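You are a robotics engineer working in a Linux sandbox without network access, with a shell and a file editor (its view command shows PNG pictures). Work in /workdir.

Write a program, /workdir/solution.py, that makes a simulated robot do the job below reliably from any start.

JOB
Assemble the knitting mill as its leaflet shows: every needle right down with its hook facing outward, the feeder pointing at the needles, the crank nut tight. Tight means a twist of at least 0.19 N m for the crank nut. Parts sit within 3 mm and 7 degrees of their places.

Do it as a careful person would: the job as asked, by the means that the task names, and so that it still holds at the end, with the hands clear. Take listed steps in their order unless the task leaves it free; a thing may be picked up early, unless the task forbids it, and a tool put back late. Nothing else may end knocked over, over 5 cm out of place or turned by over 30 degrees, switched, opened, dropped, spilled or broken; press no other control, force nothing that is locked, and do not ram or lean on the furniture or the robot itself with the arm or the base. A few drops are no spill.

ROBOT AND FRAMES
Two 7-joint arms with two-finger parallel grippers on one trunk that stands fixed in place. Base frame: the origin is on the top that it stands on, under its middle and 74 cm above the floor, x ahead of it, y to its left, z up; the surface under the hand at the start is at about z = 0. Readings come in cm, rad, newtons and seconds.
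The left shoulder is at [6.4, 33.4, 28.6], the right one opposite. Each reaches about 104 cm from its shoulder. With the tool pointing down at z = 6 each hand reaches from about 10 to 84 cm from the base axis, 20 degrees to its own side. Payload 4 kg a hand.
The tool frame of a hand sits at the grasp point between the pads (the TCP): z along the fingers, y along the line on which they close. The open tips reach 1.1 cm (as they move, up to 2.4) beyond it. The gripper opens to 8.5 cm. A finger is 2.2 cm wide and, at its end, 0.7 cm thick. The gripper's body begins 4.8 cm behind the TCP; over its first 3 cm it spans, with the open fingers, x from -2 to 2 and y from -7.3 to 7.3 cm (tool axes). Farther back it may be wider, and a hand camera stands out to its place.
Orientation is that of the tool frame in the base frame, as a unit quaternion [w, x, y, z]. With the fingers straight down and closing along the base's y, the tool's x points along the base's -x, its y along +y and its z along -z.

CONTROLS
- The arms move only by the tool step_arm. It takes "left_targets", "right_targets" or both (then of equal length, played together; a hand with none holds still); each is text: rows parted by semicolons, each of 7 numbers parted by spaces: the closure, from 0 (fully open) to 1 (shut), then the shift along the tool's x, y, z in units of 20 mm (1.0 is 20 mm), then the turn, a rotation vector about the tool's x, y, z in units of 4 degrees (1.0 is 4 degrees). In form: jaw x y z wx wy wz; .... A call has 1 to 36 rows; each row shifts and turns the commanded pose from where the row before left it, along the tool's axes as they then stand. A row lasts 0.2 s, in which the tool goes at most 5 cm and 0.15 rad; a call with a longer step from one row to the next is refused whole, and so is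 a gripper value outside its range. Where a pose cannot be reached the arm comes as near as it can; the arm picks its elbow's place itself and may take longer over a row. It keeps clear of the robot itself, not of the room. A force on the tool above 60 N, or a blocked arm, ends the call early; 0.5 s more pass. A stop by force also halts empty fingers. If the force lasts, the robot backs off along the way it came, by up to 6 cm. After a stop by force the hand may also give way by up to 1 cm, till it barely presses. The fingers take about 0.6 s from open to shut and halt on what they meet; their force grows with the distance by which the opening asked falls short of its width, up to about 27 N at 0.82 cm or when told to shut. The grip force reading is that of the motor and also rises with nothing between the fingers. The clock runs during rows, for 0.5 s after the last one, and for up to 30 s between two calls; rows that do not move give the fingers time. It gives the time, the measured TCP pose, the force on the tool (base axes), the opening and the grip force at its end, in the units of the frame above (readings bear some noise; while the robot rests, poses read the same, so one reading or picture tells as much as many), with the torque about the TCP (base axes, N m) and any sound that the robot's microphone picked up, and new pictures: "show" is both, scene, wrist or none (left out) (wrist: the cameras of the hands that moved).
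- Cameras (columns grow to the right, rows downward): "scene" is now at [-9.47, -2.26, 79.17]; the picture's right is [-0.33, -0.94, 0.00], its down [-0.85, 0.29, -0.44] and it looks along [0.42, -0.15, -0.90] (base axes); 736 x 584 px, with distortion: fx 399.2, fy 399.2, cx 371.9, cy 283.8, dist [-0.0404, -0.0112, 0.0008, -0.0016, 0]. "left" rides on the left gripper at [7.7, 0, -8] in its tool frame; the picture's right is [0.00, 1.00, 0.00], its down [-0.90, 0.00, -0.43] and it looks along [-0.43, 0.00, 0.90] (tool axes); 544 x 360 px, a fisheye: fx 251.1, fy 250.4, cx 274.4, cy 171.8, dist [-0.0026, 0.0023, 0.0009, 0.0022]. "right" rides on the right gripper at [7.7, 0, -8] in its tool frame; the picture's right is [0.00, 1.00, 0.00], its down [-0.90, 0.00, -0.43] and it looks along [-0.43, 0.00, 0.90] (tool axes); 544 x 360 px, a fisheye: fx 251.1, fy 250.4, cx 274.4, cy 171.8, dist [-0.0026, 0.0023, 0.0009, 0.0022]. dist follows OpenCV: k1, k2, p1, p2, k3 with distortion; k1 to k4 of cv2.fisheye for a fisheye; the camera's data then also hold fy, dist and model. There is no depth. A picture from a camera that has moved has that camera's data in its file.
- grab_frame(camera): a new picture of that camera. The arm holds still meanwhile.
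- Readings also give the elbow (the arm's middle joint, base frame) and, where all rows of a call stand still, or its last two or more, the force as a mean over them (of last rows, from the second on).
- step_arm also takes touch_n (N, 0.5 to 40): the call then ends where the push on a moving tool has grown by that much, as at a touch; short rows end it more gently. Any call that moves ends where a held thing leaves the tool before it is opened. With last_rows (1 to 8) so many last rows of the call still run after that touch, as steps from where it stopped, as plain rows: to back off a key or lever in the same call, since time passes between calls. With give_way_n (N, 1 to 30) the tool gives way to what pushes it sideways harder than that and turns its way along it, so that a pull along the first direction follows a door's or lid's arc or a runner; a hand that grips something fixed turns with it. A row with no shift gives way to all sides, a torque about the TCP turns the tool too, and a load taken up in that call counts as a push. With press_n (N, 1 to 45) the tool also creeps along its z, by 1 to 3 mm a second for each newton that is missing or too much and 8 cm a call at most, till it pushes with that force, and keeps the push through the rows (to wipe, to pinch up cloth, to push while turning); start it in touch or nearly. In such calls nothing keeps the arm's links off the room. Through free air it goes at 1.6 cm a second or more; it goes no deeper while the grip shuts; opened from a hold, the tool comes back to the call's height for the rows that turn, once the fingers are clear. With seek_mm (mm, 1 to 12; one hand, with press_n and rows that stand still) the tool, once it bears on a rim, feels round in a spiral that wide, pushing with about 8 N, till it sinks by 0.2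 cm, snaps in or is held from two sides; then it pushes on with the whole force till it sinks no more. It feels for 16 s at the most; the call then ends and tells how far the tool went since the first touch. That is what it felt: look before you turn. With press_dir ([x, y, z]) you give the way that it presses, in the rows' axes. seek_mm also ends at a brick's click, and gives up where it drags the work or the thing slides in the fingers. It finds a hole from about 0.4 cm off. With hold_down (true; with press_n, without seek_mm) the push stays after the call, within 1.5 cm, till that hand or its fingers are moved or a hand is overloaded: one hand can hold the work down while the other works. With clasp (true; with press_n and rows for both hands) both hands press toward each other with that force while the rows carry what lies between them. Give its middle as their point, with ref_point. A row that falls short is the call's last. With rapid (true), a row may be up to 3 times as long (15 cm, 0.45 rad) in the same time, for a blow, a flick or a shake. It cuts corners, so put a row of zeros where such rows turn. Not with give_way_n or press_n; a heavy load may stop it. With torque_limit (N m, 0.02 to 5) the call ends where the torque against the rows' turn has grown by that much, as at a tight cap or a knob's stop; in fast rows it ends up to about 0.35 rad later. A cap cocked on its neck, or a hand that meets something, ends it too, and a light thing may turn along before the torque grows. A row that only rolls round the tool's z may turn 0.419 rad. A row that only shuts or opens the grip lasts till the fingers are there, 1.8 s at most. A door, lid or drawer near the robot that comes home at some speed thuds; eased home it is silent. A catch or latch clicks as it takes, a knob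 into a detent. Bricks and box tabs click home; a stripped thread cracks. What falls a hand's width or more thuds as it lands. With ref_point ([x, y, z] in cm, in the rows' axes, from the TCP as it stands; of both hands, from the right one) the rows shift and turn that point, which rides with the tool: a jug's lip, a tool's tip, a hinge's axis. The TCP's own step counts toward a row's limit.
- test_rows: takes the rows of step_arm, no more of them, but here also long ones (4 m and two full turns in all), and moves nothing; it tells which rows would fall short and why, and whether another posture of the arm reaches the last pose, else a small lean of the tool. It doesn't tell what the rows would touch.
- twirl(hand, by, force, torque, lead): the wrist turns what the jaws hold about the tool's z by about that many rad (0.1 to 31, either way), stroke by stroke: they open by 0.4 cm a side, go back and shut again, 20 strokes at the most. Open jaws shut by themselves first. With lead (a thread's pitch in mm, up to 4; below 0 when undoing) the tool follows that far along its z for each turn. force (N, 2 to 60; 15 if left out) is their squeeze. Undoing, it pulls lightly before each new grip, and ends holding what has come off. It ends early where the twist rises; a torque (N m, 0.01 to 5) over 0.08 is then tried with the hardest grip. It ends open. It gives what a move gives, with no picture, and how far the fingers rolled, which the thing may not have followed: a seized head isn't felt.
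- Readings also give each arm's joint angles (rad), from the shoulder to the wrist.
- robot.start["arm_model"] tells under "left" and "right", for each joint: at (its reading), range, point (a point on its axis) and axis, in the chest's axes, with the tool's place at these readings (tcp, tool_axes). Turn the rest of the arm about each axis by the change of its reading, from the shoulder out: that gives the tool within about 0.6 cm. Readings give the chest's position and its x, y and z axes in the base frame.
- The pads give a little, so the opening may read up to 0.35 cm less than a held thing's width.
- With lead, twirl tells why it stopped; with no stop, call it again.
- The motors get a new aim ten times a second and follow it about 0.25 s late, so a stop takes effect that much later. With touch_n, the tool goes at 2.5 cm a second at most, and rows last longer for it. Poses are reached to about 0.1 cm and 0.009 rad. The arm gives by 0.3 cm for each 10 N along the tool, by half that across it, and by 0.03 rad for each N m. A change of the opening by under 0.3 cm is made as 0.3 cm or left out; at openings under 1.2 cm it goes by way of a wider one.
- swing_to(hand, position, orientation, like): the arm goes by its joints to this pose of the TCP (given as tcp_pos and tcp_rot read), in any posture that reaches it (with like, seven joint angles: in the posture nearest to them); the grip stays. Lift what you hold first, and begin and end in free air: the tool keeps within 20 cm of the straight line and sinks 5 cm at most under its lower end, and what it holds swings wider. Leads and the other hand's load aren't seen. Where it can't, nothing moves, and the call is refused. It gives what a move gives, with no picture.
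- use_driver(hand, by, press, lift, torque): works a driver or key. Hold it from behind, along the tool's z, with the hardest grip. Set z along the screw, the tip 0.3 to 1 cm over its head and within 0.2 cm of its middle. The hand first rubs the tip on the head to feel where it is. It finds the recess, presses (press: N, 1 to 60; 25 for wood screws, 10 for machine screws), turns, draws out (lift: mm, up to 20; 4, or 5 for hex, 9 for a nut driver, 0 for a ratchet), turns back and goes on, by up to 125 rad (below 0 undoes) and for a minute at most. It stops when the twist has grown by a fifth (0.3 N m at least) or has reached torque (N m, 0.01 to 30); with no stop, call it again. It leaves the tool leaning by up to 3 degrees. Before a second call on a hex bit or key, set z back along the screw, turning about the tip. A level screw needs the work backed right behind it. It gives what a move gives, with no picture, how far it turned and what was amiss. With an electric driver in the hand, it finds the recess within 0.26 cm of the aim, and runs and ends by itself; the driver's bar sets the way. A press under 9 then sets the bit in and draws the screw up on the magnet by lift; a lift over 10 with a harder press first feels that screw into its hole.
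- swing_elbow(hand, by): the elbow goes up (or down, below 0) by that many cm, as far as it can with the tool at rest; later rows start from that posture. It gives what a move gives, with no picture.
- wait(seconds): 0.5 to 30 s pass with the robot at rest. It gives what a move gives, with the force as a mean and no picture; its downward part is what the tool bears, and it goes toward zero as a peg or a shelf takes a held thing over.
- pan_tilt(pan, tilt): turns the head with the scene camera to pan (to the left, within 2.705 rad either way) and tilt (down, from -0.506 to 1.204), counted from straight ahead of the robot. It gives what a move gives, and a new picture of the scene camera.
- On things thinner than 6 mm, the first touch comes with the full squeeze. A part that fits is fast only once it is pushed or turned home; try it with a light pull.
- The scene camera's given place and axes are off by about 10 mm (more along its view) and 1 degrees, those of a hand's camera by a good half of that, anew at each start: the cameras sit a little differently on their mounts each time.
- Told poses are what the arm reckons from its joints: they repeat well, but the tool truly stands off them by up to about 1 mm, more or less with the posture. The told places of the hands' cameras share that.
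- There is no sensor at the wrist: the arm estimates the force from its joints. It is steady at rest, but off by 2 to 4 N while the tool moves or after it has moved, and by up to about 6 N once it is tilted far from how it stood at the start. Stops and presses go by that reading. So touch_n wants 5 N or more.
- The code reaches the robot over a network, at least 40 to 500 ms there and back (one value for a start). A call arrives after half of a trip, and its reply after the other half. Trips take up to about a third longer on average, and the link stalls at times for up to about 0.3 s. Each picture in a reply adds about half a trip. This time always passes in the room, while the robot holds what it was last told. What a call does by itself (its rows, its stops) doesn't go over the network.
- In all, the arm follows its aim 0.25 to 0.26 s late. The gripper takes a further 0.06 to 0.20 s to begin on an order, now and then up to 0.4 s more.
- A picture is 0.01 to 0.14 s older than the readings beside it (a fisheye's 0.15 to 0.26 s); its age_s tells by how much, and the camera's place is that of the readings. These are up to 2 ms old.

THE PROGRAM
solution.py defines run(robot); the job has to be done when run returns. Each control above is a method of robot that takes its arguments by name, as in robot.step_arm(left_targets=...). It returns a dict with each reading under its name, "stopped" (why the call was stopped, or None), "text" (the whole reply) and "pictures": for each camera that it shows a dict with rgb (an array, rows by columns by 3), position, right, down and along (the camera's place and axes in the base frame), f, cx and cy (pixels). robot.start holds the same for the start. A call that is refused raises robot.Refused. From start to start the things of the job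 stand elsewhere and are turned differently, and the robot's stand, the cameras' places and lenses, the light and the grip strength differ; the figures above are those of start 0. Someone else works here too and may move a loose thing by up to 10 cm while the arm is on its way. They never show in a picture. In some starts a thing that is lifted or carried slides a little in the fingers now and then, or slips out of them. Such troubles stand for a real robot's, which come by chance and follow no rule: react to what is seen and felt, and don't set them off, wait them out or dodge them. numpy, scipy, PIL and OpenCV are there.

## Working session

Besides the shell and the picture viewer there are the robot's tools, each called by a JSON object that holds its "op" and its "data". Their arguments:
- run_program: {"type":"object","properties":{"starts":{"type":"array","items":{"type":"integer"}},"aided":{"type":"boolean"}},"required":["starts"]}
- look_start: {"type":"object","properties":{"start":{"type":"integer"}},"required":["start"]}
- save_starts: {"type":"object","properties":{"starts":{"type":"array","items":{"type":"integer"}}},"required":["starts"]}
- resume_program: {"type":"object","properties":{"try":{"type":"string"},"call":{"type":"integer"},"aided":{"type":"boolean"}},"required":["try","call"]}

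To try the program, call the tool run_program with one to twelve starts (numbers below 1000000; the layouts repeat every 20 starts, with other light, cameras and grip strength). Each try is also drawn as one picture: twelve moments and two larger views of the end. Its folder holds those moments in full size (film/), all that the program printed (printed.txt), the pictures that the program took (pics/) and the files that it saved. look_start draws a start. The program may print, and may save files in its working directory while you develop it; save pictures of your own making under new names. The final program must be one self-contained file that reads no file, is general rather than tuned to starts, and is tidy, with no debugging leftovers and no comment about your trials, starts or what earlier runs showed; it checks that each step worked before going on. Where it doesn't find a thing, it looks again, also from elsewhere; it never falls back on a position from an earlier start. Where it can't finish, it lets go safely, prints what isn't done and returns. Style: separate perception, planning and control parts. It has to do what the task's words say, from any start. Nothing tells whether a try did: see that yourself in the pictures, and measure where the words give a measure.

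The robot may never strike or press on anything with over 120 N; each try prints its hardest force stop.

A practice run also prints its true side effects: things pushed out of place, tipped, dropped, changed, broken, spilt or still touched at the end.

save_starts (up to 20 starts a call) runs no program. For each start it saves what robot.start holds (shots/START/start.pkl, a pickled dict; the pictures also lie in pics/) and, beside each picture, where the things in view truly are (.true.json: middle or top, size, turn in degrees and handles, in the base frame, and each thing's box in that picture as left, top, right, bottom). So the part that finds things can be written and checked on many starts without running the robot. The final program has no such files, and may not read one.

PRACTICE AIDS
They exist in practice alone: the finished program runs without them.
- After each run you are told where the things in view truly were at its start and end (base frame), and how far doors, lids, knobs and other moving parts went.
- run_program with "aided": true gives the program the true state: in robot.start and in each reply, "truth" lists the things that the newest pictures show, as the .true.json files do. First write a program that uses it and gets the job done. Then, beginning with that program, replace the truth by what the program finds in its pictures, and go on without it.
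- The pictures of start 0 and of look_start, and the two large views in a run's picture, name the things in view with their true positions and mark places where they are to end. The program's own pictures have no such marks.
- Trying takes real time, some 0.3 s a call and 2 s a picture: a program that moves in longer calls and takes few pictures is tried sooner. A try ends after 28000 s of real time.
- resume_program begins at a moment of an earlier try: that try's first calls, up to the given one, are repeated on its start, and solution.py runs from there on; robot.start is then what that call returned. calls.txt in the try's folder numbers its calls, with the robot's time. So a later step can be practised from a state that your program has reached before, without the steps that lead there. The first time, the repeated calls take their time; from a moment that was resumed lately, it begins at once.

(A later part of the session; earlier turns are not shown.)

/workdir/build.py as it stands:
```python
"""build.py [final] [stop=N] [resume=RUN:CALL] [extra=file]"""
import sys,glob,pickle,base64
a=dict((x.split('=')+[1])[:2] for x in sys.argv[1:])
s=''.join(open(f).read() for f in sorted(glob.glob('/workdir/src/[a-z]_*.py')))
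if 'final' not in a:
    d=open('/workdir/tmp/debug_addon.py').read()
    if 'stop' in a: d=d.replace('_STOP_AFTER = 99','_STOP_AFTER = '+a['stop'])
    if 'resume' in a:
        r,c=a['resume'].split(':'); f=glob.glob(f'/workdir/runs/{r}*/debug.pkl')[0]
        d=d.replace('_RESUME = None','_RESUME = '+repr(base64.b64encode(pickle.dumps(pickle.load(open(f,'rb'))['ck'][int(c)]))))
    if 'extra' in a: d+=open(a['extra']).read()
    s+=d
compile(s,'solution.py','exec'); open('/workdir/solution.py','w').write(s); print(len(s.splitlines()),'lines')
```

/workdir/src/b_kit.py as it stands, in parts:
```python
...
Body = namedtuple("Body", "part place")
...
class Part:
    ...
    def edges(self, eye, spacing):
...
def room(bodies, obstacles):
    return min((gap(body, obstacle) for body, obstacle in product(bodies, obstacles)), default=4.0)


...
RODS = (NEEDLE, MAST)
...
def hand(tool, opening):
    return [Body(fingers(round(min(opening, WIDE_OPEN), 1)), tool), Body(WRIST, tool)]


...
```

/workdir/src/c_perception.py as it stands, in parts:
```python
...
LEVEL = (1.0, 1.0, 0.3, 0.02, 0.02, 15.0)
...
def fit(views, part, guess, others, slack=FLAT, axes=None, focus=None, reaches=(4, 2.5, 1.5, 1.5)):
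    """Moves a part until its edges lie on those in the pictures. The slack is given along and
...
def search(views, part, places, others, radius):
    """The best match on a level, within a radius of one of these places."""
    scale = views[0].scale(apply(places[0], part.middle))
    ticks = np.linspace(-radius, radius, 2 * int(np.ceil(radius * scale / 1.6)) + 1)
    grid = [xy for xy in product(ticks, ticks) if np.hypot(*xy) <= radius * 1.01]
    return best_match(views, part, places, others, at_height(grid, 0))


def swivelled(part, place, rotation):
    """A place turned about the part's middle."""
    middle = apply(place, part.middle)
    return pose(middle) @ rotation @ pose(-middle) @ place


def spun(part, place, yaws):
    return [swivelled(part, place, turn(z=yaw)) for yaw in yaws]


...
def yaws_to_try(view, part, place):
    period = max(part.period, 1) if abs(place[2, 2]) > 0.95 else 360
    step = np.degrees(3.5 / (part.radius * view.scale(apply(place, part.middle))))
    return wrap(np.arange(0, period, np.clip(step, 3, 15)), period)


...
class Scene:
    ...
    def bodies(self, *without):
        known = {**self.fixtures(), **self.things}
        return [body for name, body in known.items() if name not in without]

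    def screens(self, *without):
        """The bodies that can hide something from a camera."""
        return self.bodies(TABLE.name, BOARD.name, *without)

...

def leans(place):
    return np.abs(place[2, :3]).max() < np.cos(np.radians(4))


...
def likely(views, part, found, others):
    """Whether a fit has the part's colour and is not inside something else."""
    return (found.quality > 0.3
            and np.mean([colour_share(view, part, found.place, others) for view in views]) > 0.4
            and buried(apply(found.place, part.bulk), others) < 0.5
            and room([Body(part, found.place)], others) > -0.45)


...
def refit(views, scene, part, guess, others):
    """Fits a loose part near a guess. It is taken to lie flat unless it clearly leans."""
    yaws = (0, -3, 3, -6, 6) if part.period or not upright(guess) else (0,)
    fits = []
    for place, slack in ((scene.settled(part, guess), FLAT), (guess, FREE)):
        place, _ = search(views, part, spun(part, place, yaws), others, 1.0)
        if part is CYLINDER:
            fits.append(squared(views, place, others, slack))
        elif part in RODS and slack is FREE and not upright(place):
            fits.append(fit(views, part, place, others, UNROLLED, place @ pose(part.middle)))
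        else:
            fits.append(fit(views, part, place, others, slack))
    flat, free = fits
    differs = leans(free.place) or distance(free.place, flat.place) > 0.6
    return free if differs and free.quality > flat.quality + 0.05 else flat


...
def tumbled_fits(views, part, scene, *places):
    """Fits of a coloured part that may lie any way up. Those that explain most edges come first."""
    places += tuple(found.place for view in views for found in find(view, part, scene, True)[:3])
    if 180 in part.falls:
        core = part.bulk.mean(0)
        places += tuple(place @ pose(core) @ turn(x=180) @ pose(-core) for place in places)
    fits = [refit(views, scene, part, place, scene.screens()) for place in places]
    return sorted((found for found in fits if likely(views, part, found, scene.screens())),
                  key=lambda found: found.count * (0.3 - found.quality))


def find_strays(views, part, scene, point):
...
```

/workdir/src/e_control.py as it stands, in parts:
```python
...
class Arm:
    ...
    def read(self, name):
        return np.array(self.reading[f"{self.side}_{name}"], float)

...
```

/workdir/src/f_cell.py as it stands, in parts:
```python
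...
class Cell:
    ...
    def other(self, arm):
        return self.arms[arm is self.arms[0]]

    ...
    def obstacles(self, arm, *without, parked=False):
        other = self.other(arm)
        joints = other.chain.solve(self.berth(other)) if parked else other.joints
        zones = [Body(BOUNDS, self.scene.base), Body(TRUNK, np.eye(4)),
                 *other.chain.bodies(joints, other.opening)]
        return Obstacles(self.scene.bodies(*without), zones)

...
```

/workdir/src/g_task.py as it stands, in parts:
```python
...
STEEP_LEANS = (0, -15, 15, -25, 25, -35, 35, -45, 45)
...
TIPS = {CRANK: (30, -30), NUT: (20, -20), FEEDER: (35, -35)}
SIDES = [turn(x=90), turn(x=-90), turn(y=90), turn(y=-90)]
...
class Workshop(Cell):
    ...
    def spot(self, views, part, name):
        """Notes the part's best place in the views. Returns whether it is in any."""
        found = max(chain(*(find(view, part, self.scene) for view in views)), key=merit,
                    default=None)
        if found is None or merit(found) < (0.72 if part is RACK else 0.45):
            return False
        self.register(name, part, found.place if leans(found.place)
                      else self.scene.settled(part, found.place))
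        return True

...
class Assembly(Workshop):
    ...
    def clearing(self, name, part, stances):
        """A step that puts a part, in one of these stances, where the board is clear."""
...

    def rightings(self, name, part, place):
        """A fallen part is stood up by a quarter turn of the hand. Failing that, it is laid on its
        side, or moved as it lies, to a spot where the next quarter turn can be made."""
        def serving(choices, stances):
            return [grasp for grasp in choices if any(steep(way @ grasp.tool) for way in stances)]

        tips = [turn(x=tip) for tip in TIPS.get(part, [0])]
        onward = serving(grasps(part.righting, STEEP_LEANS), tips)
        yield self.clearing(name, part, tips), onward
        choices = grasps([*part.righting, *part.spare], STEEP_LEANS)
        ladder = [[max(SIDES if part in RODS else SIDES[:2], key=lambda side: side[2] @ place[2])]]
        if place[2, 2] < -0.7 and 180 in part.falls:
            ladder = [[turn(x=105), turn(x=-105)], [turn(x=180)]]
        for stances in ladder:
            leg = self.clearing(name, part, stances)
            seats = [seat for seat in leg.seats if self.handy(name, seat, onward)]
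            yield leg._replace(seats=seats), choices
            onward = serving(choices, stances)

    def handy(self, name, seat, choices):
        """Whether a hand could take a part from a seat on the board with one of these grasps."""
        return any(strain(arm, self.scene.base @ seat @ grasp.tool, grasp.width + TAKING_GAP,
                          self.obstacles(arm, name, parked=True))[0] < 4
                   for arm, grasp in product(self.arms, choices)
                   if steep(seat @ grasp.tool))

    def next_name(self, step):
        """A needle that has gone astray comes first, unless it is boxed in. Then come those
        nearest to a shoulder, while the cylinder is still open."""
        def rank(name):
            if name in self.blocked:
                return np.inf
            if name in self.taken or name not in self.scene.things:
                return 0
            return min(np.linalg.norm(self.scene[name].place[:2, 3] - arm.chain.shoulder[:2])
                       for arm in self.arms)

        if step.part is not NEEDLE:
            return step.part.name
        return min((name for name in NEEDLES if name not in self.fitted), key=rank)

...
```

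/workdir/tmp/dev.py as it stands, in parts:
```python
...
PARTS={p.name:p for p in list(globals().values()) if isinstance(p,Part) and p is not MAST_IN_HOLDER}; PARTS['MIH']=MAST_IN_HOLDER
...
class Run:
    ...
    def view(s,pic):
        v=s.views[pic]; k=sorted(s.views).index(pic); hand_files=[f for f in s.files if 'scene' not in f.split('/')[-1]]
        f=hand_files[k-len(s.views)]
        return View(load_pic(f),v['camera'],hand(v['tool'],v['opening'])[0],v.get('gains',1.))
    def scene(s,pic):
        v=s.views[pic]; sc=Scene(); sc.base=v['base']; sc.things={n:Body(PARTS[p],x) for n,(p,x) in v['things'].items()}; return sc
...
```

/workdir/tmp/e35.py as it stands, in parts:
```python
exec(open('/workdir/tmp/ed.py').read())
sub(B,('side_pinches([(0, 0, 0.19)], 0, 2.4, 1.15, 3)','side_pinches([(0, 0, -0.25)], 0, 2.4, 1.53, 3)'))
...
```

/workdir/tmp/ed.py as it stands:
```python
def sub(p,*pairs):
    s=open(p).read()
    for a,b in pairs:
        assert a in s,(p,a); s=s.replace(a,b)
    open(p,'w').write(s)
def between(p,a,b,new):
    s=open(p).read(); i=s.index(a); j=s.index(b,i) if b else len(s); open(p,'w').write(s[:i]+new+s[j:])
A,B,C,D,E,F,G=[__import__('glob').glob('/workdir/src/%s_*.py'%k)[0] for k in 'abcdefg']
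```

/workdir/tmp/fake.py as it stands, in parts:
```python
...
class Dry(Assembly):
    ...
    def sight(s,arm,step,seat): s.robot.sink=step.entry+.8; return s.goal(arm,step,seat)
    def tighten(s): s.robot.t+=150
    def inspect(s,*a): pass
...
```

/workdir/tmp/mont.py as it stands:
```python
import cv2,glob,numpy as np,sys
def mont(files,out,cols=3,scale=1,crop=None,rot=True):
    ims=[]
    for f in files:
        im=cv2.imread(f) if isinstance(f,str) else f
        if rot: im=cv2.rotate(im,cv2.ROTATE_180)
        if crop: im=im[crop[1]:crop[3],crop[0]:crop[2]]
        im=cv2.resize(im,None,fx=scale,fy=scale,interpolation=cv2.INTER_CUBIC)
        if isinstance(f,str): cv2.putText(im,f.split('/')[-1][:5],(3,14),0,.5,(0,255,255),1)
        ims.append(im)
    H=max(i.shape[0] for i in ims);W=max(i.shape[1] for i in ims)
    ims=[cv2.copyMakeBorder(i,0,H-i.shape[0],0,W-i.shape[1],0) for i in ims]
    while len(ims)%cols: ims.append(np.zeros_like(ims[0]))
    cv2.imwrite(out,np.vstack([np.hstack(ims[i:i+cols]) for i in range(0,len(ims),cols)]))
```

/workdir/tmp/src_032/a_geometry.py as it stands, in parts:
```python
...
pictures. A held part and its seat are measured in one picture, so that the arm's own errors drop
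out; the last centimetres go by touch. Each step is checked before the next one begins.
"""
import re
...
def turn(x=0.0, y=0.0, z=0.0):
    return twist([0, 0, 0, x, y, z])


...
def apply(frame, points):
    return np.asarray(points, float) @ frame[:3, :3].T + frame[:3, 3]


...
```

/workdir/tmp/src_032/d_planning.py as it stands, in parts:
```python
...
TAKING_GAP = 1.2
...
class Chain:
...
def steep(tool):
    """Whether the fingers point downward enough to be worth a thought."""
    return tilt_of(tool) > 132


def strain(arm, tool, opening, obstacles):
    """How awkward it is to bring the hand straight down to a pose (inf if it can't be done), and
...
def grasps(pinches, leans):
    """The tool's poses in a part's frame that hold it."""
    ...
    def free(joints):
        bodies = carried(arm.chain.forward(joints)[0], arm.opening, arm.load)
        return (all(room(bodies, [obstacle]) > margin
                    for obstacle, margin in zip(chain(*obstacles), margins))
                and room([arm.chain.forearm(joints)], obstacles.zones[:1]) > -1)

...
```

View /workdir/tmp/v054.png

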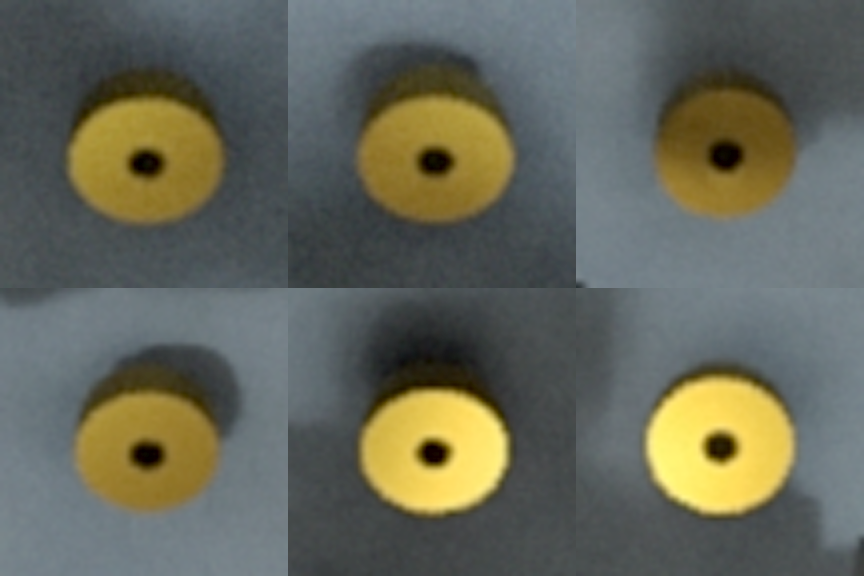

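```bash
cd /workdir && grep -n "leans(" src/*.py | cut -c1-110; cat > tmp/e36.py <<'EOF'
exec(open('/workdir/tmp/ed.py').read())
sub(C,('''def leans(place):
    return np.abs(place[2, :3]).max() < np.cos(np.radians(4))
''','''def leans(part, place):
    """Whether a part is further off level than a fit may be."""
    return np.abs(place[2, :3]).max() < np.cos(max(0.07, 0.25 / part.radius))
'''),('differs = leans(free.place)','differs = leans(part, free.place)'),
('''    return sorted((found for found in fits if likely(views, part, found, scene.screens())),
                  key=lambda found: found.count * (0.3 - found.quality))
''','''    return sorted((found for found in fits if likely(views, part, found, scene.screens())
                   and room([Body(part, found.place)], scene.bodies()) < 0.3),
                  key=lambda found: found.count * (0.45 - found.quality))
'''))
sub(G,('found.place if leans(found.place)','found.place if leans(part, found.place)'))
between(G,'    def rightings(','    def next_name(','''    def rightings(self, name, part, place):
        """A fallen part is stood up by a quarter turn of the hand. Failing that, it is laid on its
        side, or moved as it lies, to a spot where the next quarter turn can be made."""
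        leg = self.clearing(name, part, [turn(x=tip) for tip in TIPS.get(part, [0])])
        choices = grasps(part.righting, STEEP_LEANS)
        yield leg, choices
        ladder = [[max(SIDES if part in RODS else SIDES[:2], key=lambda side: side[2] @ place[2])]]
        if place[2, 2] < -0.7 and 180 in part.falls:
            ladder = [[turn(x=105), turn(x=-105)], [turn(x=180)]]
        for stances in ladder:
            onward = [(arm, grasp) for arm, grasp in product(self.arms, choices)
                      if any(self.handy(name, seat, arm, grasp) for seat in leg.seats)]
            leg = self.clearing(name, part, stances)
            leg = leg._replace(seats=[seat for seat in leg.seats
                                      if any(self.handy(name, seat, *way) for way in onward)])
            choices = grasps([*part.righting, *part.spare], STEEP_LEANS)
            yield leg, choices

    def handy(self, name, seat, arm, grasp):
        """Whether an arm has no trouble with a grasp at a seat on the board."""
        tool = self.scene.base @ seat @ grasp.tool
        return steep(tool) and strain(arm, tool, grasp.width + TAKING_GAP,
                                      self.obstacles(arm, name, parked=True))[0] < 4

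''')
EOF
python tmp/e36.py; export OMP_NUM_THREADS=1; timeout 200 python tmp/t57.py nut 0 4 flip; for k in nut crank feeder mast needle; do timeout 120 python tmp/t57.py $k 20 28; done | cut -c1-110
```

```text
src/c_perception.py:340:def leans(place):
src/c_perception.py:442:    differs = leans(free.place) or distance(free.place, flat.place) > 0.6
src/g_task.py:122:        self.register(name, part, found.place if leans(found.place)
0 L0 (-3,-31,4) room0.9: r:w2.4/0>board180 r:w2.4/35>board105 l:w2.4/25>board20 r:w2.4/0>seat0 44s
1 L1 (15,-28,3) room4.0: r:w2.4/35>board105 r:w2.4/25>board20 r:w2.4/0>seat0 10s
2 L2 (-2,-9,6) room0.0: l:w2.4/0>board180 l:w2.4/35>board105 l:w2.4/25>board20 l:w2.4/0>seat0 38s
3 L3 (-4,-10,6) room0.0: l:w2.4/0>board180 l:w2.4/35>board105 l:w2.4/25>board20 l:w2.4/0>seat0 43s
20 L0 (1,-30,4) room1.1: r:w2.4/0>board90 r:w2.4/25>board20 r:w2.4/0>seat0 7s
21 L1 (6,-12,6) room-0.0: l:w2.4/25>board20 l:w2.4/0>seat0 4s
22 L2 (-9,-19,2) room1.0: l:w2.4/0>board90 l:w2.4/25>board20 l:w2.4/0>seat0 9s
23 L3 (7,-28,2) room0.7: FAIL 6s
24 L4 (9,-9,2) room0.5: l:w1.44/15>board90 l:w2.4/25>board20 r:w2.4/0>seat0 9s
25 L5 (-10,-26,4) room0.7: FAIL 9s
26 L6 (-4,-30,4) room0.7: FAIL 10s
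27 L7 (14,-10,2) room4.0: r:w2.4/25>board20 r:w2.4/0>seat0 3s
20 L0 (-3,-24,4) room0.4: FAIL 3s
21 L1 (6,-12,5) room0.0: l:w6.39/15>board30 l:w2.18/1>seat0 2s
22 L2 (-5,-30,4) room0.1: l:w6.39/0>board90 l:w6.39/15>board30 l:w2.18/1>seat0 8s
23 L3 (7,-8,5) room0.0: l:w6.39/0>board90 l:w6.39/15>board30 l:w2.18/1>seat0 8s
24 L4 (9,-22,2) room1.2: l:w6.39/15>board30 l:w2.18/1>seat0 2s
25 L5 (-10,-27,4) room0.2: l:w1.2/25>board90 l:w6.39/15>board30 l:w2.18/1>seat0 9s
26 L6 (-6,-12,5) room0.0: l:w6.39/15>board30 l:w2.18/1>seat0 2s
27 L7 (-2,-29,4) room0.2: FAIL 3s
20 L0 (11,13,2) room2.3: l:w4.23/15>board35 l:w2.18/2>seat0 2s
21 L1 (7,10,5) room0.0: l:w4.23/25>board35 l:w2.18/2>seat0 2s
22 L2 (3,18,2) room4.0: l:w4.23/15>board35 l:w2.18/2>seat0 1s
23 L3 (8,14,2) room1.2: l:w4.23/15>board35 l:w2.18/2>seat0 1s
24 L4 (6,7,5) room0.0: l:w4.23/25>board35 l:w2.18/2>seat0 2s
25 L5 (5,8,5) room0.0: l:w1.2/15>board90 l:w4.23/15>board35 l:w2.18/10>seat0 9s
26 L6 (12,6,2) room0.4: l:w4.23/45>board35 l:w2.18/2>seat0 1s
27 L7 (14,13,2) room3.1: l:w4.23/15>board35 l:w2.18/2>seat0 1s
20 L0 (11,15,2) room1.9: l:w1.2/0>board90 l:w1.2/45>board0 l:w1.2/0>seat0 5s
21 L1 (7,18,2) room2.1: l:w1.2/45>board0 r:w1.2/0>seat0 2s
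22 L2 (3,18,2) room1.1: l:w1.2/0>board90 l:w1.2/45>board0 l:w1.2/0>seat0 4s
23 L3 (5,15,2) room1.2: l:w1.2/0>board90 l:w1.2/45>board0 l:w1.2/0>seat0 4s
24 L4 (2,17,2) room1.0: l:w1.2/0>board90 l:w1.2/45>board0 l:w1.2/20>seat0 4s
25 L5 (6,7,5) room-0.0: FAIL 7s
26 L6 (12,10,2) room1.0: l:w1.2/45>board0 l:w1.2/10>seat0 1s
27 L7 (14,14,2) room3.3: l:w1.2/45>board0 l:w1.2/10>seat0 2s
20 L0 (-1,-32,3) room1.1: r:w0.9/0>board90 r:w0.9/45>board0 r:w0.6/0>seat0 5s
21 L1 (12,-13,1) room1.6: l:w0.9/0>board90 l:w0.9/45>board0 l:w0.9/20>seat0 5s
22 L2 (-8,-33,3) room4.0: r:w0.9/15>board90 r:w0.9/45>board0 r:w0.6/0>seat0 5s
23 L3 (4,-32,4) room0.1: r:w0.6/45>board0 r:w0.6/0>seat0 3s
24 L4 (6,-8,5) room0.0: l:w0.6/0>board90 l:w0.6/45>board0 l:w0.6/30>seat0 5s
25 L5 (-10,-28,4) room3.3: l:w0.6/0>board90 l:w0.6/45>board0 l:w0.9/10>seat0 6s
26 L6 (-7,-34,3) room4.0: r:w0.9/15>board90 r:w0.9/45>board0 r:w0.6/0>seat0 7s
27 L7 (11,-9,2) room1.1: r:w0.6/0>board90 r:w0.6/45>board0 r:w0.6/0>seat0 5s
```

```bash
cd /workdir/tmp && cat > t64.py <<'EOF'
from dev import *
for run in ('039','038','036'):
    r=Run(run); seen=[]
    for f in r.fits:
        if f['kind']=='confirm' and f['result'] is not None:
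            k=np.round(apply(f['result'],PARTS[f['part']].middle))
            if any((k==s).all() for s in seen) or (run=='039' and f['pic']<120) or (run=='038' and f['pic']>55): continue
            seen.append(k); V=[r.view(p) for p in f['pics']]; sc=r.scene(f['pics'][0]); part=PARTS[f['part']]; sc.things.pop(part.name,None)
            F=tumbled_fits(V,part,sc,f['arg'])
            if not F: print(run,f['pic'],'NONE'); continue
            b=F[0]; o=[x for x in F if x.place[:3,2]@b.place[:3,2]<.8][:1]
            print(run,f['pic'],part.name,'was',f['result'][:3,2].round(1),'now',b.place[:3,2].round(2),f'{b.quality:.2f} {b.count}','| rival',[(round(x.quality,2),x.count) for x in o],flush=True)
EOF
OMP_NUM_THREADS=1 python t64.py
```

```text
039 121 crank nut was [ 0. -0. -1.] now [-0.06  0.01  1.  ] 0.66 157 | rival [(np.float64(0.42), 214)]
039 126 crank nut was [0.1 0.  1. ] now [0.06 0.02 1.  ] 0.75 154 | rival [(np.float64(0.41), 222)]
038 30 crank nut was [-1.  -0.3 -0. ] now [-0.96 -0.29 -0.  ] 0.63 222 | rival [(np.float64(0.64), 186)]
038 35 crank nut was [ 0. -1. -0.] now [ 0. -1. -0.] 0.67 193 | rival [(np.float64(0.63), 181)]
038 48 crank nut was [-1.  0. -0.] now [-1.  0. -0.] 0.71 207 | rival [(np.float64(0.67), 161)]
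038 53 crank nut was [-0.  0. -1.] now [-0.  0. -1.] 0.70 232 | rival [(np.float64(0.45), 153)]
036 27 crank nut was [ 1. -0.  0.] now [ 1.   -0.01  0.  ] 0.71 193 | rival [(np.float64(0.6), 202)]
036 44 crank was [ 0.   1.  -0.1] now [ 0.02  1.   -0.09] 0.61 469 | rival [(np.float64(0.47), 480)]
036 49 crank was [ 0. -0.  1.] now [ 0. -0.  1.] 0.68 456 | rival [(np.float64(0.32), 444)]
036 57 crank was [-0. -0.  1.] now [-0. -0.  1.] 0.79 478 | rival [(np.float64(0.4), 436)]
036 80 crank nut was [ 1. -0. -0.] now [ 1.   -0.01 -0.  ] 0.66 195 | rival [(np.float64(0.62), 169)]
036 85 crank nut was [-0.1  0.   1. ] now [-0.05  0.03  1.  ] 0.80 161 | rival [(np.float64(0.37), 219)]
036 96 yarn feeder was [-1. -0. -0.] now [-1. -0. -0.] 0.71 249 | rival [(np.float64(0.71), 249)]
```

```bash
cd /workdir; awk 'length>100{print FILENAME": "FNR": "$0}' src/*.py; python -m pyflakes --version 2>/dev/null; python build.py final; python - <<'EOF'
import ast,re
s=open('/workdir/solution.py').read(); t=ast.parse(s)
names=[n.name for n in ast.walk(t) if isinstance(n,(ast.FunctionDef,ast.ClassDef))]+[x.id for n in t.body if isinstance(n,ast.Assign) for g in n.targets for x in ast.walk(g) if isinstance(x,ast.Name)]
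print([n for n in names if len(re.findall(r'\b'+n+r'\b',s))<2])
EOF
```

```text
src/c_perception.py: 379:     starts = [search([view], rims, [swivelled(part, guess, tilt)], others, radius) for tilt in tilts]
src/c_perception.py: 393:     guess, _ = search([view], part, spun(part, guess, yaws_to_try(view, part, guess)), others, radius)
src/c_perception.py: 451:         local, _ = view.edges(*body, [other for other in scene.screens() if other.part is not body.part])
2138 lines
['run', '__getitem__']
```

```bash
cd /workdir && cat > tmp/e37.py <<'EOF'
exec(open('/workdir/tmp/ed.py').read())
sub(C,('''    starts = [search([view], rims, [swivelled(part, guess, tilt)], others, radius) for tilt in tilts]
    starts.sort(key=lambda start: -start[1])
''','''    starts = sorted((search([view], rims, [swivelled(part, guess, tilt)], others, radius)
                     for tilt in tilts), key=lambda start: -start[1])
'''),
('''    guess, _ = search([view], part, spun(part, guess, yaws_to_try(view, part, guess)), others, radius)
    return fit([view], part, guess, others, LEVEL)''','''    turns = spun(part, guess, yaws_to_try(view, part, guess))
    return fit([view], part, search([view], part, turns, others, radius)[0], others, LEVEL)'''),
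('''        local, _ = view.edges(*body, [other for other in scene.screens() if other.part is not body.part])
''','''        others = [other for other in scene.screens() if other.part is not body.part]
        local, _ = view.edges(*body, others)
'''))
sub(A,('''out; the last centimetres go by touch. Each step is checked before the next one begins.
''','''out; the last centimetres go by touch. Each step is checked before the next one begins. A part that
slips from the fingers is searched for, stood up if it has fallen over, and taken again.
'''))
EOF
python tmp/e37.py; cat > tmp/t65.py <<'EOF'
import subprocess,sys
from multiprocessing import Pool
def f(n): return subprocess.run([sys.executable,'tmp/fake.py',str(n)],capture_output=True,text=True)
with Pool(2) as p:
    for r in p.map(f,range(20),1): print((r.stdout or r.stderr[-300:]).strip()[:150])
EOF
OMP_NUM_THREADS=1 python tmp/t65.py
```

```text
0 ok l0 l0 r0 r0 r20e r30 r20 r10e r20 r10 r0 r0 r0 r0 r0 r0 r0 r0 sim 865s cpu 22s 0 []
1 ok l0 l20 r0 r0 r30e r30 r20e l0 l0 l0 r10e r10 r10 r0 r0 r0 l0 l0 sim 868s cpu 22s 0 []
2 ok l0 l20 r0 r0 r20e r20 r20 r10 r10 r0 r0 r0 r0 r0 r0 r0 l0 l0 sim 837s cpu 25s 0 []
le "/workdir/src/c_perception.py", line 414, in find
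    places = guesses(view, part, scene)
  File "/workdir/src/c_perception.py", line 354, in guess
4 ok l0 l20 r0 r0 r30e r30 r20e l0 l0 r10e l0 r10 r10 r0 r0 r0 l0 l0 sim 884s cpu 27s 0 []
5 ok l0 l10 l0 l0 l0 l0 l0 l0 l0 l0 l0 r0 l0 l0 l0 l0 l0 l0 sim 864s cpu 24s 0 []
6 ok l0 l20 r0 r0 r20 l0 r10 r0 r0 r0 r0 r0 r0 r0 r0 r0 l0 l0 sim 871s cpu 27s 0 []
7 ok l0 l0 r0 r0 r20e r20e r30 r10e r20 r20 r0 r0 r0 r0 r0 r0 r0 r0 sim 876s cpu 27s 0 []
8 ok l0 l10 l0 r0 r20 l0 r10 r0 r0 r0 r0 r0 r0 r0 r0 r0 l0 l0 sim 872s cpu 27s 0 []
9 ok l0 r0 r0 r0 r20e r30 r20 r10e r20 r10 r0 r0 r0 r0 r0 r0 r0 r0 sim 873s cpu 27s 0 []
10 ok l0 l20 r0 r0 r20 l0 r10 r0 r0 r0 r0 r0 r0 r0 r0 r0 l0 l0 sim 873s cpu 26s 0 []
11 ok l0 l0 r0 r0 r20e r30 r20 r10e r20 r10 r0 r0 r0 r0 r0 r0 r0 r0 sim 849s cpu 25s 0 []
12 ok l0 r0 r0 r0 r20e r20e r20 r10e r20 r10 r0 r0 r0 r0 r0 r0 r0 r0 sim 845s cpu 25s 0 []
13 ok l0 l20 r0 r0 r30e r30 r20e l0 l0 r10e l0 r10 r10 r0 r0 r0 l0 l0 sim 900s cpu 27s 0 []
14 ok l0 l20 r0 r0 r20e r20e r20 r10e r20 r10 r0 r0 r0 r0 r0 r0 r0 r0 sim 850s cpu 27s 0 []
15 ok l0 r0 r0 r0 r20e r20e r20 r10e r20 r10 r0 r0 r0 r0 r0 r0 r0 r0 sim 864s cpu 26s 0 []
16 ok l0 l0 r0 r0 r20e r20e r30 r10e r20 r20 r0 r0 r0 r0 r0 r0 r0 r0 sim 818s cpu 22s 0 []
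17 ok l0 l10 r0 r0 r20e r20 r20 l0 r10 r0 r0 r0 r0 r0 r0 r0 l0 l0 sim 887s cpu 24s 0 []
18 ok l0 l20 r0 r0 r30e r30 r20e l0 l0 r10e l0 r10 r10 r0 r0 r0 l0 l0 sim 885s cpu 23s 0 []
19 ok l0 l20 r0 r0 r20e r20e r20 r10e r20 r10 r0 r0 r0 r0 r0 r0 r0 r0 sim 828s cpu 22s 0 []
```

```bash
cd /workdir && OMP_NUM_THREADS=1 python tmp/fake.py 3 2>&1 | tail -22 | cut -c1-140
```

```text
    self.locate(step.part, name)
    ~~~~~~~~~~~^^^^^^^^^^^^^^^^^
  File "/workdir/src/g_task.py", line 159, in locate
    or self.examine(part, name, self.scene[name].place)):
       ~~~~~~~~~~~~^^^^^^^^^^^^^^^^^^^^^^^^^^^^^^^^^^^^
  File "/workdir/src/g_task.py", line 149, in examine
    place = confirm(views, self.scene, part, guess) if views else guess
            ~~~~~~~^^^^^^^^^^^^^^^^^^^^^^^^^^^^^^^^
  File "/workdir/src/c_perception.py", line 579, in confirm
    fits = tumbled_fits(views, part, scene, guess)
  File "/workdir/src/c_perception.py", line 553, in tumbled_fits
    places += tuple(found.place for view in views for found in find(view, part, scene, True)[:3])
              ~~~~~^^^^^^^^^^^^^^^^^^^^^^^^^^^^^^^^^^^^^^^^^^^^^^^^^^^^^^^^^^^^^^^^^^^^^^^^^^^^^^
  File "/workdir/src/c_perception.py", line 553, in <genexpr>
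    places += tuple(found.place for view in views for found in find(view, part, scene, True)[:3])
                                                               ~~~~^^^^^^^^^^^^^^^^^^^^^^^^^
  File "/workdir/src/c_perception.py", line 414, in find
    places = guesses(view, part, scene)
  File "/workdir/src/c_perception.py", line 354, in guesses
    for pixel, area in view.patches(part.colour):
                       ^^^^^^^^^^^^
AttributeError: 'NoneType' object has no attribute 'patches'
```

```bash
cd /workdir && sed -i 's/    def tighten(s): s.robot.t+=150/    def examine(s,*a): return True\n    def tighten(s): s.robot.t+=150/' tmp/fake.py && OMP_NUM_THREADS=1 python tmp/fake.py 3 && cp -r src tmp/src_040 && python build.py
```

```text
3 ok l0 l0 r0 r0 r20e r20 r20 r10 r10 r0 r0 r0 r0 r0 r0 r0 l0 l0* l0 sim 866s cpu 26s 3 ['rows at limit right (37.33 -26.97 28.87 yaw -161.8 tilt 179.9) [ 1.18  0.03  1.04  1.82 -0.02  1.3   3.  ]']
2275 lines
```

{"op": "run_program", "data": {"starts": [203,185,193]}}

```text
start 203: the program ran to its end; ended at 921 s after 364 calls; force stops 0; side effects: none; picture: runs/040_start203/film.png
truly, at the start (base frame, cm): cam ring middle [41.5, 25.1, 2.4], turned -90.0 degrees; needle cylinder middle [25.7, 23.2, 3.9], turned 165.0 degrees; mill needle middle [21.5, -19.9, 5.0], turned -90.0 degrees; mill needle middle [21.5, -24.9, 5.0], turned -90.0 degrees; mill needle middle [21.5, -29.9, 5.0], turned -90.0 degrees; mill needle middle [26.0, -19.9, 5.0], turned -90.0 degrees; mill needle middle [26.0, -24.9, 5.0], turned -90.0 degrees; mill needle middle [26.0, -29.9, 5.0], turned -90.0 degrees; mill needle middle [30.5, -19.9, 5.0], turned -90.0 degrees; mill needle middle [30.5, -24.9, 5.0], turned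 -90.0 degrees; mill needle middle [30.5, -29.9, 5.0], turned -90.0 degrees; mill needle middle [35.0, -19.9, 5.0], turned -90.0 degrees; mill needle middle [35.0, -24.9, 5.0], turned -90.0 degrees; mill needle middle [35.0, -29.9, 5.0], turned -90.0 degrees; feeder mast middle [46.0, 6.6, 6.0], turned -90.0 degrees; yarn feeder middle [49.7, 4.5, 1.7], turned -94.0 degrees
truly, at the end (base frame, cm): cam ring middle [32.1, 3.6, 5.6], turned -153.0 degrees; needle cylinder middle [32.0, 3.6, 7.7], turned 180.0 degrees; mill needle middle [27.9, 1.3, 10.9], turned -150.0 degrees; mill needle middle [29.6, -0.5, 10.9], turned -120.0 degrees; mill needle middle [32.0, -1.1, 10.9], turned -90.0 degrees; mill needle middle [36.9, 3.6, 10.9], turned 0.0 degrees; mill needle middle [36.2, 1.2, 10.9], turned -30.0 degrees; mill needle middle [34.4, -0.5, 10.9], turned -60.0 degrees; mill needle middle [34.4, 7.8, 10.9], turned 60.0 degrees; mill needle middle [27.3, 3.7, 10.9], turned 180.0 degrees; mill needle middle [36.2, 6.0, 10.9], turned 30.0 degrees; mill needle middle [29.7, 7.8, 10.9], turned 118.0 degrees; mill needle middle [27.9, 6.1, 10.9], turned 150.0 degrees; mill needle middle [32.0, 8.4, 10.9], turned 90.0 degrees; feeder mast middle [32.0, 12.8, 9.2], turned -90.0 degrees; yarn feeder middle [32.1, 11.7, 13.4], turned -90.0 degrees
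The knitting mill is assembled.
 364  921.1 END wall 1519s cpu 74s fitted 18 setbacks 0

start 185: the program ran to its end; ended at 946 s after 360 calls; force stops 0; side effects: none; picture: runs/040_start185/film.png
truly, at the start (base frame, cm): cam ring middle [41.5, 40.1, 2.4], turned -90.0 degrees; needle cylinder middle [18.3, 45.0, 3.9], turned 29.0 degrees; mill needle middle [21.5, -4.9, 5.0], turned -90.0 degrees; mill needle middle [21.5, -9.9, 5.0], turned -90.0 degrees; mill needle middle [21.5, -14.9, 5.0], turned -90.0 degrees; mill needle middle [26.0, -4.9, 5.0], turned -90.0 degrees; mill needle middle [26.0, -9.9, 5.0], turned -90.0 degrees; mill needle middle [26.0, -14.9, 5.0], turned -90.0 degrees; mill needle middle [30.5, -4.9, 5.0], turned -90.0 degrees; mill needle middle [30.5, -9.9, 5.0], turned -90.0 degrees; mill needle middle [30.5, -14.9, 5.0], turned -90.0 degrees; mill needle middle [35.0, -4.9, 5.0], turned -90.0 degrees; mill needle middle [35.0, -9.9, 5.0], turned -90.0 degrees; mill needle middle [35.0, -14.9, 5.0], turned -90.0 degrees; feeder mast middle [46.0, 21.6, 6.0], turned -90.0 degrees; yarn feeder middle [46.0, 13.6, 1.7], turned -90.0 degrees
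truly, at the end (base frame, cm): cam ring middle [32.0, 18.6, 5.6], turned -94.0 degrees; needle cylinder middle [32.0, 18.6, 7.7], turned 0.0 degrees; mill needle middle [36.2, 20.9, 10.9], turned 30.0 degrees; mill needle middle [29.6, 14.5, 10.9], turned -120.0 degrees; mill needle middle [32.0, 13.8, 10.9], turned -90.0 degrees; mill needle middle [34.4, 22.8, 10.9], turned 60.0 degrees; mill needle middle [36.8, 18.6, 10.9], turned 0.0 degrees; mill needle middle [34.4, 14.4, 10.9], turned -60.0 degrees; mill needle middle [27.9, 21.0, 10.9], turned 150.0 degrees; mill needle middle [27.9, 16.2, 10.9], turned -150.0 degrees; mill needle middle [36.2, 16.2, 10.9], turned -30.0 degrees; mill needle middle [29.7, 22.8, 10.9], turned 120.0 degrees; mill needle middle [32.0, 23.4, 10.9], turned 90.0 degrees; mill needle middle [27.2, 18.6, 10.9], turned 180.0 degrees; feeder mast middle [32.0, 27.8, 9.2], turned -90.0 degrees; yarn feeder middle [32.1, 26.7, 13.4], turned -89.0 degrees
The knitting mill is assembled.
 360  946.1 END wall 1577s cpu 79s fitted 18 setbacks 0

start 193: the program ran to its end; ended at 953 s after 357 calls; force stops 0; side effects: none; picture: runs/040_start193/film.png
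truly, at the start (base frame, cm): cam ring middle [36.9, 32.9, 2.4], turned 27.0 degrees; needle cylinder middle [20.2, 29.9, 3.9], turned -96.0 degrees; mill needle middle [16.5, -19.9, 5.0], turned -90.0 degrees; mill needle middle [16.5, -24.9, 5.0], turned -90.0 degrees; mill needle middle [16.5, -29.9, 5.0], turned -90.0 degrees; mill needle middle [21.0, -19.9, 5.0], turned -90.0 degrees; mill needle middle [21.0, -24.9, 5.0], turned -90.0 degrees; mill needle middle [21.0, -29.9, 5.0], turned -90.0 degrees; mill needle middle [25.5, -19.9, 5.0], turned -90.0 degrees; mill needle middle [25.5, -24.9, 5.0], turned -90.0 degrees; mill needle middle [25.5, -29.9, 5.0], turned -90.0 degrees; mill needle middle [30.0, -19.9, 5.0], turned -90.0 degrees; mill needle middle [30.0, -24.9, 5.0], turned -90.0 degrees; mill needle middle [30.0, -29.9, 5.0], turned -90.0 degrees; feeder mast middle [41.0, 6.6, 6.0], turned -90.0 degrees; yarn feeder middle [40.0, -3.2, 1.7], turned -105.0 degrees
truly, at the end (base frame, cm): cam ring middle [27.0, 3.6, 5.6], turned -65.0 degrees; needle cylinder middle [27.0, 3.6, 7.7], turned -90.0 degrees; mill needle middle [22.2, 3.7, 10.9], turned 179.0 degrees; mill needle middle [22.8, 1.3, 10.9], turned -150.0 degrees; mill needle middle [24.6, -0.5, 10.9], turned -120.0 degrees; mill needle middle [31.8, 3.7, 10.9], turned 0.0 degrees; mill needle middle [31.2, 1.3, 10.9], turned -30.0 degrees; mill needle middle [27.0, -1.1, 10.9], turned -90.0 degrees; mill needle middle [31.1, 6.1, 10.9], turned 30.0 degrees; mill needle middle [22.8, 6.1, 10.9], turned 150.0 degrees; mill needle middle [29.4, -0.5, 10.9], turned -60.0 degrees; mill needle middle [24.6, 7.8, 10.9], turned 120.0 degrees; mill needle middle [27.0, 8.5, 10.9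], turned 91.0 degrees; mill needle middle [29.4, 7.8, 10.9], turned 60.0 degrees; feeder mast middle [27.0, 12.8, 9.2], turned -90.0 degrees; yarn feeder middle [27.1, 11.7, 13.4], turned -90.0 degrees
The knitting mill is assembled.
 357  952.7 END wall 1583s cpu 64s fitted 18 setbacks 0
```

```bash
cd /workdir; cat > tmp/t66.py <<'EOF'
import sys,re,glob,collections
import numpy as np
for d in sorted(sum((glob.glob(f'/workdir/runs/{a}*') for a in sys.argv[1:]),[])):
    L=open(d+'/log.txt').read().split('\n'); q=collections.defaultdict(list)
    for l in L:
        m=re.match(r'\s*\d+\s+[\d.]+\s+(fit|track|held|refit) p\d+ (.+?) q([\d.]+)',l)
        if m: q[m[1][0]+':'+m[2].replace('needle ','').replace('feeder ','').replace('crank n','n')[:6]].append(float(m[3]))
    print(d[-12:],'seek',sum('seek_mm' in l for l in L),'press',sum('press_n' in l for l in L),'twirl',sum('twirl' in l for l in L),[l[-50:] for l in L if 'twirl' in l and 'twist' in l][-1:] and 'tight',' '.join(f'{k}{min(v):.2f}' for k,v in q.items() if min(v)<.6))
EOF
python tmp/t66.py 040
```

```text
040_start185 seek 0 press 21 twirl 5 tight r:crank0.45 t:crank0.59 f:needle0.59 h:mast0.47 f:yarn f0.58
040_start193 seek 0 press 22 twirl 5 tight f:needle0.45 h:mast0.41 f:yarn f0.39
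040_start203 seek 0 press 20 twirl 5 tight r:crank0.56 t:rack0.59 h:mast0.49 f:yarn f0.47
```

View /workdir/runs/040_start203/film.png

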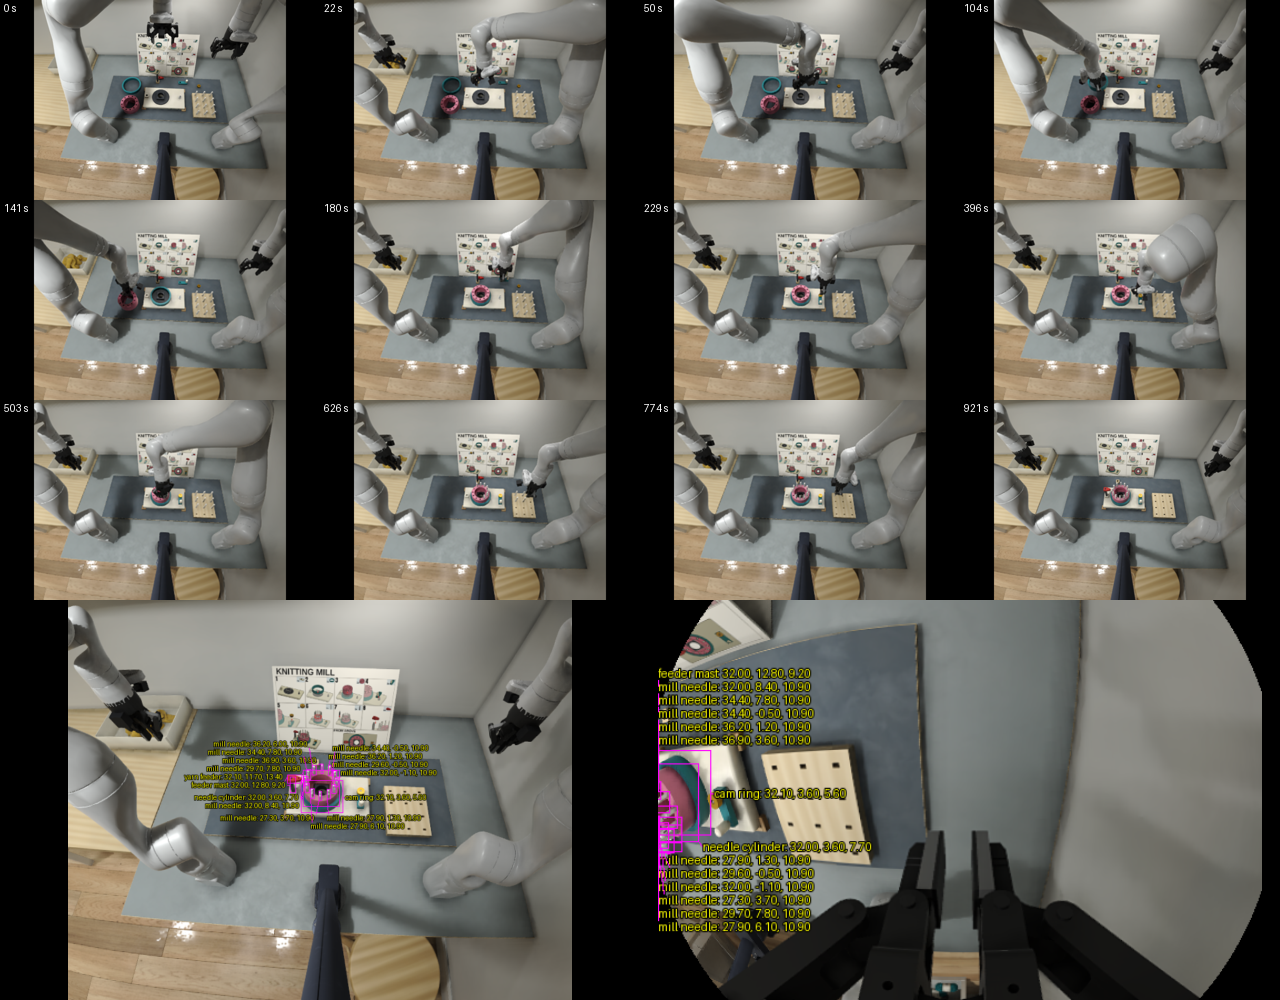

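```bash
cd /workdir && ls && wc -l src/*.py && cat build.py && ls runs | tail -5
```

```text
build.py
lg
pics
runs
shots
solution.py
src
start0
tmp
   233 src/a_geometry.py
   230 src/b_kit.py
   665 src/c_perception.py
   220 src/d_planning.py
   176 src/e_control.py
   104 src/f_cell.py
   512 src/g_task.py
  2140 total
"""build.py [final] [stop=N] [resume=RUN:CALL] [extra=file]"""
import sys,glob,pickle,base64
a=dict((x.split('=')+[1])[:2] for x in sys.argv[1:])
s=''.join(open(f).read() for f in sorted(glob.glob('/workdir/src/[a-z]_*.py')))
if 'final' not in a:
    d=open('/workdir/tmp/debug_addon.py').read()
    if 'stop' in a: d=d.replace('_STOP_AFTER = 99','_STOP_AFTER = '+a['stop'])
    if 'resume' in a:
        r,c=a['resume'].split(':'); f=glob.glob(f'/workdir/runs/{r}*/debug.pkl')[0]
        d=d.replace('_RESUME = None','_RESUME = '+repr(base64.b64encode(pickle.dumps(pickle.load(open(f,'rb'))['ck'][int(c)]))))
    if 'extra' in a: d+=open(a['extra']).read()
    s+=d
compile(s,'solution.py','exec'); open('/workdir/solution.py','w').write(s); print(len(s.splitlines()),'lines')
038_start187
039_start187
040_start185
040_start193
040_start203
```

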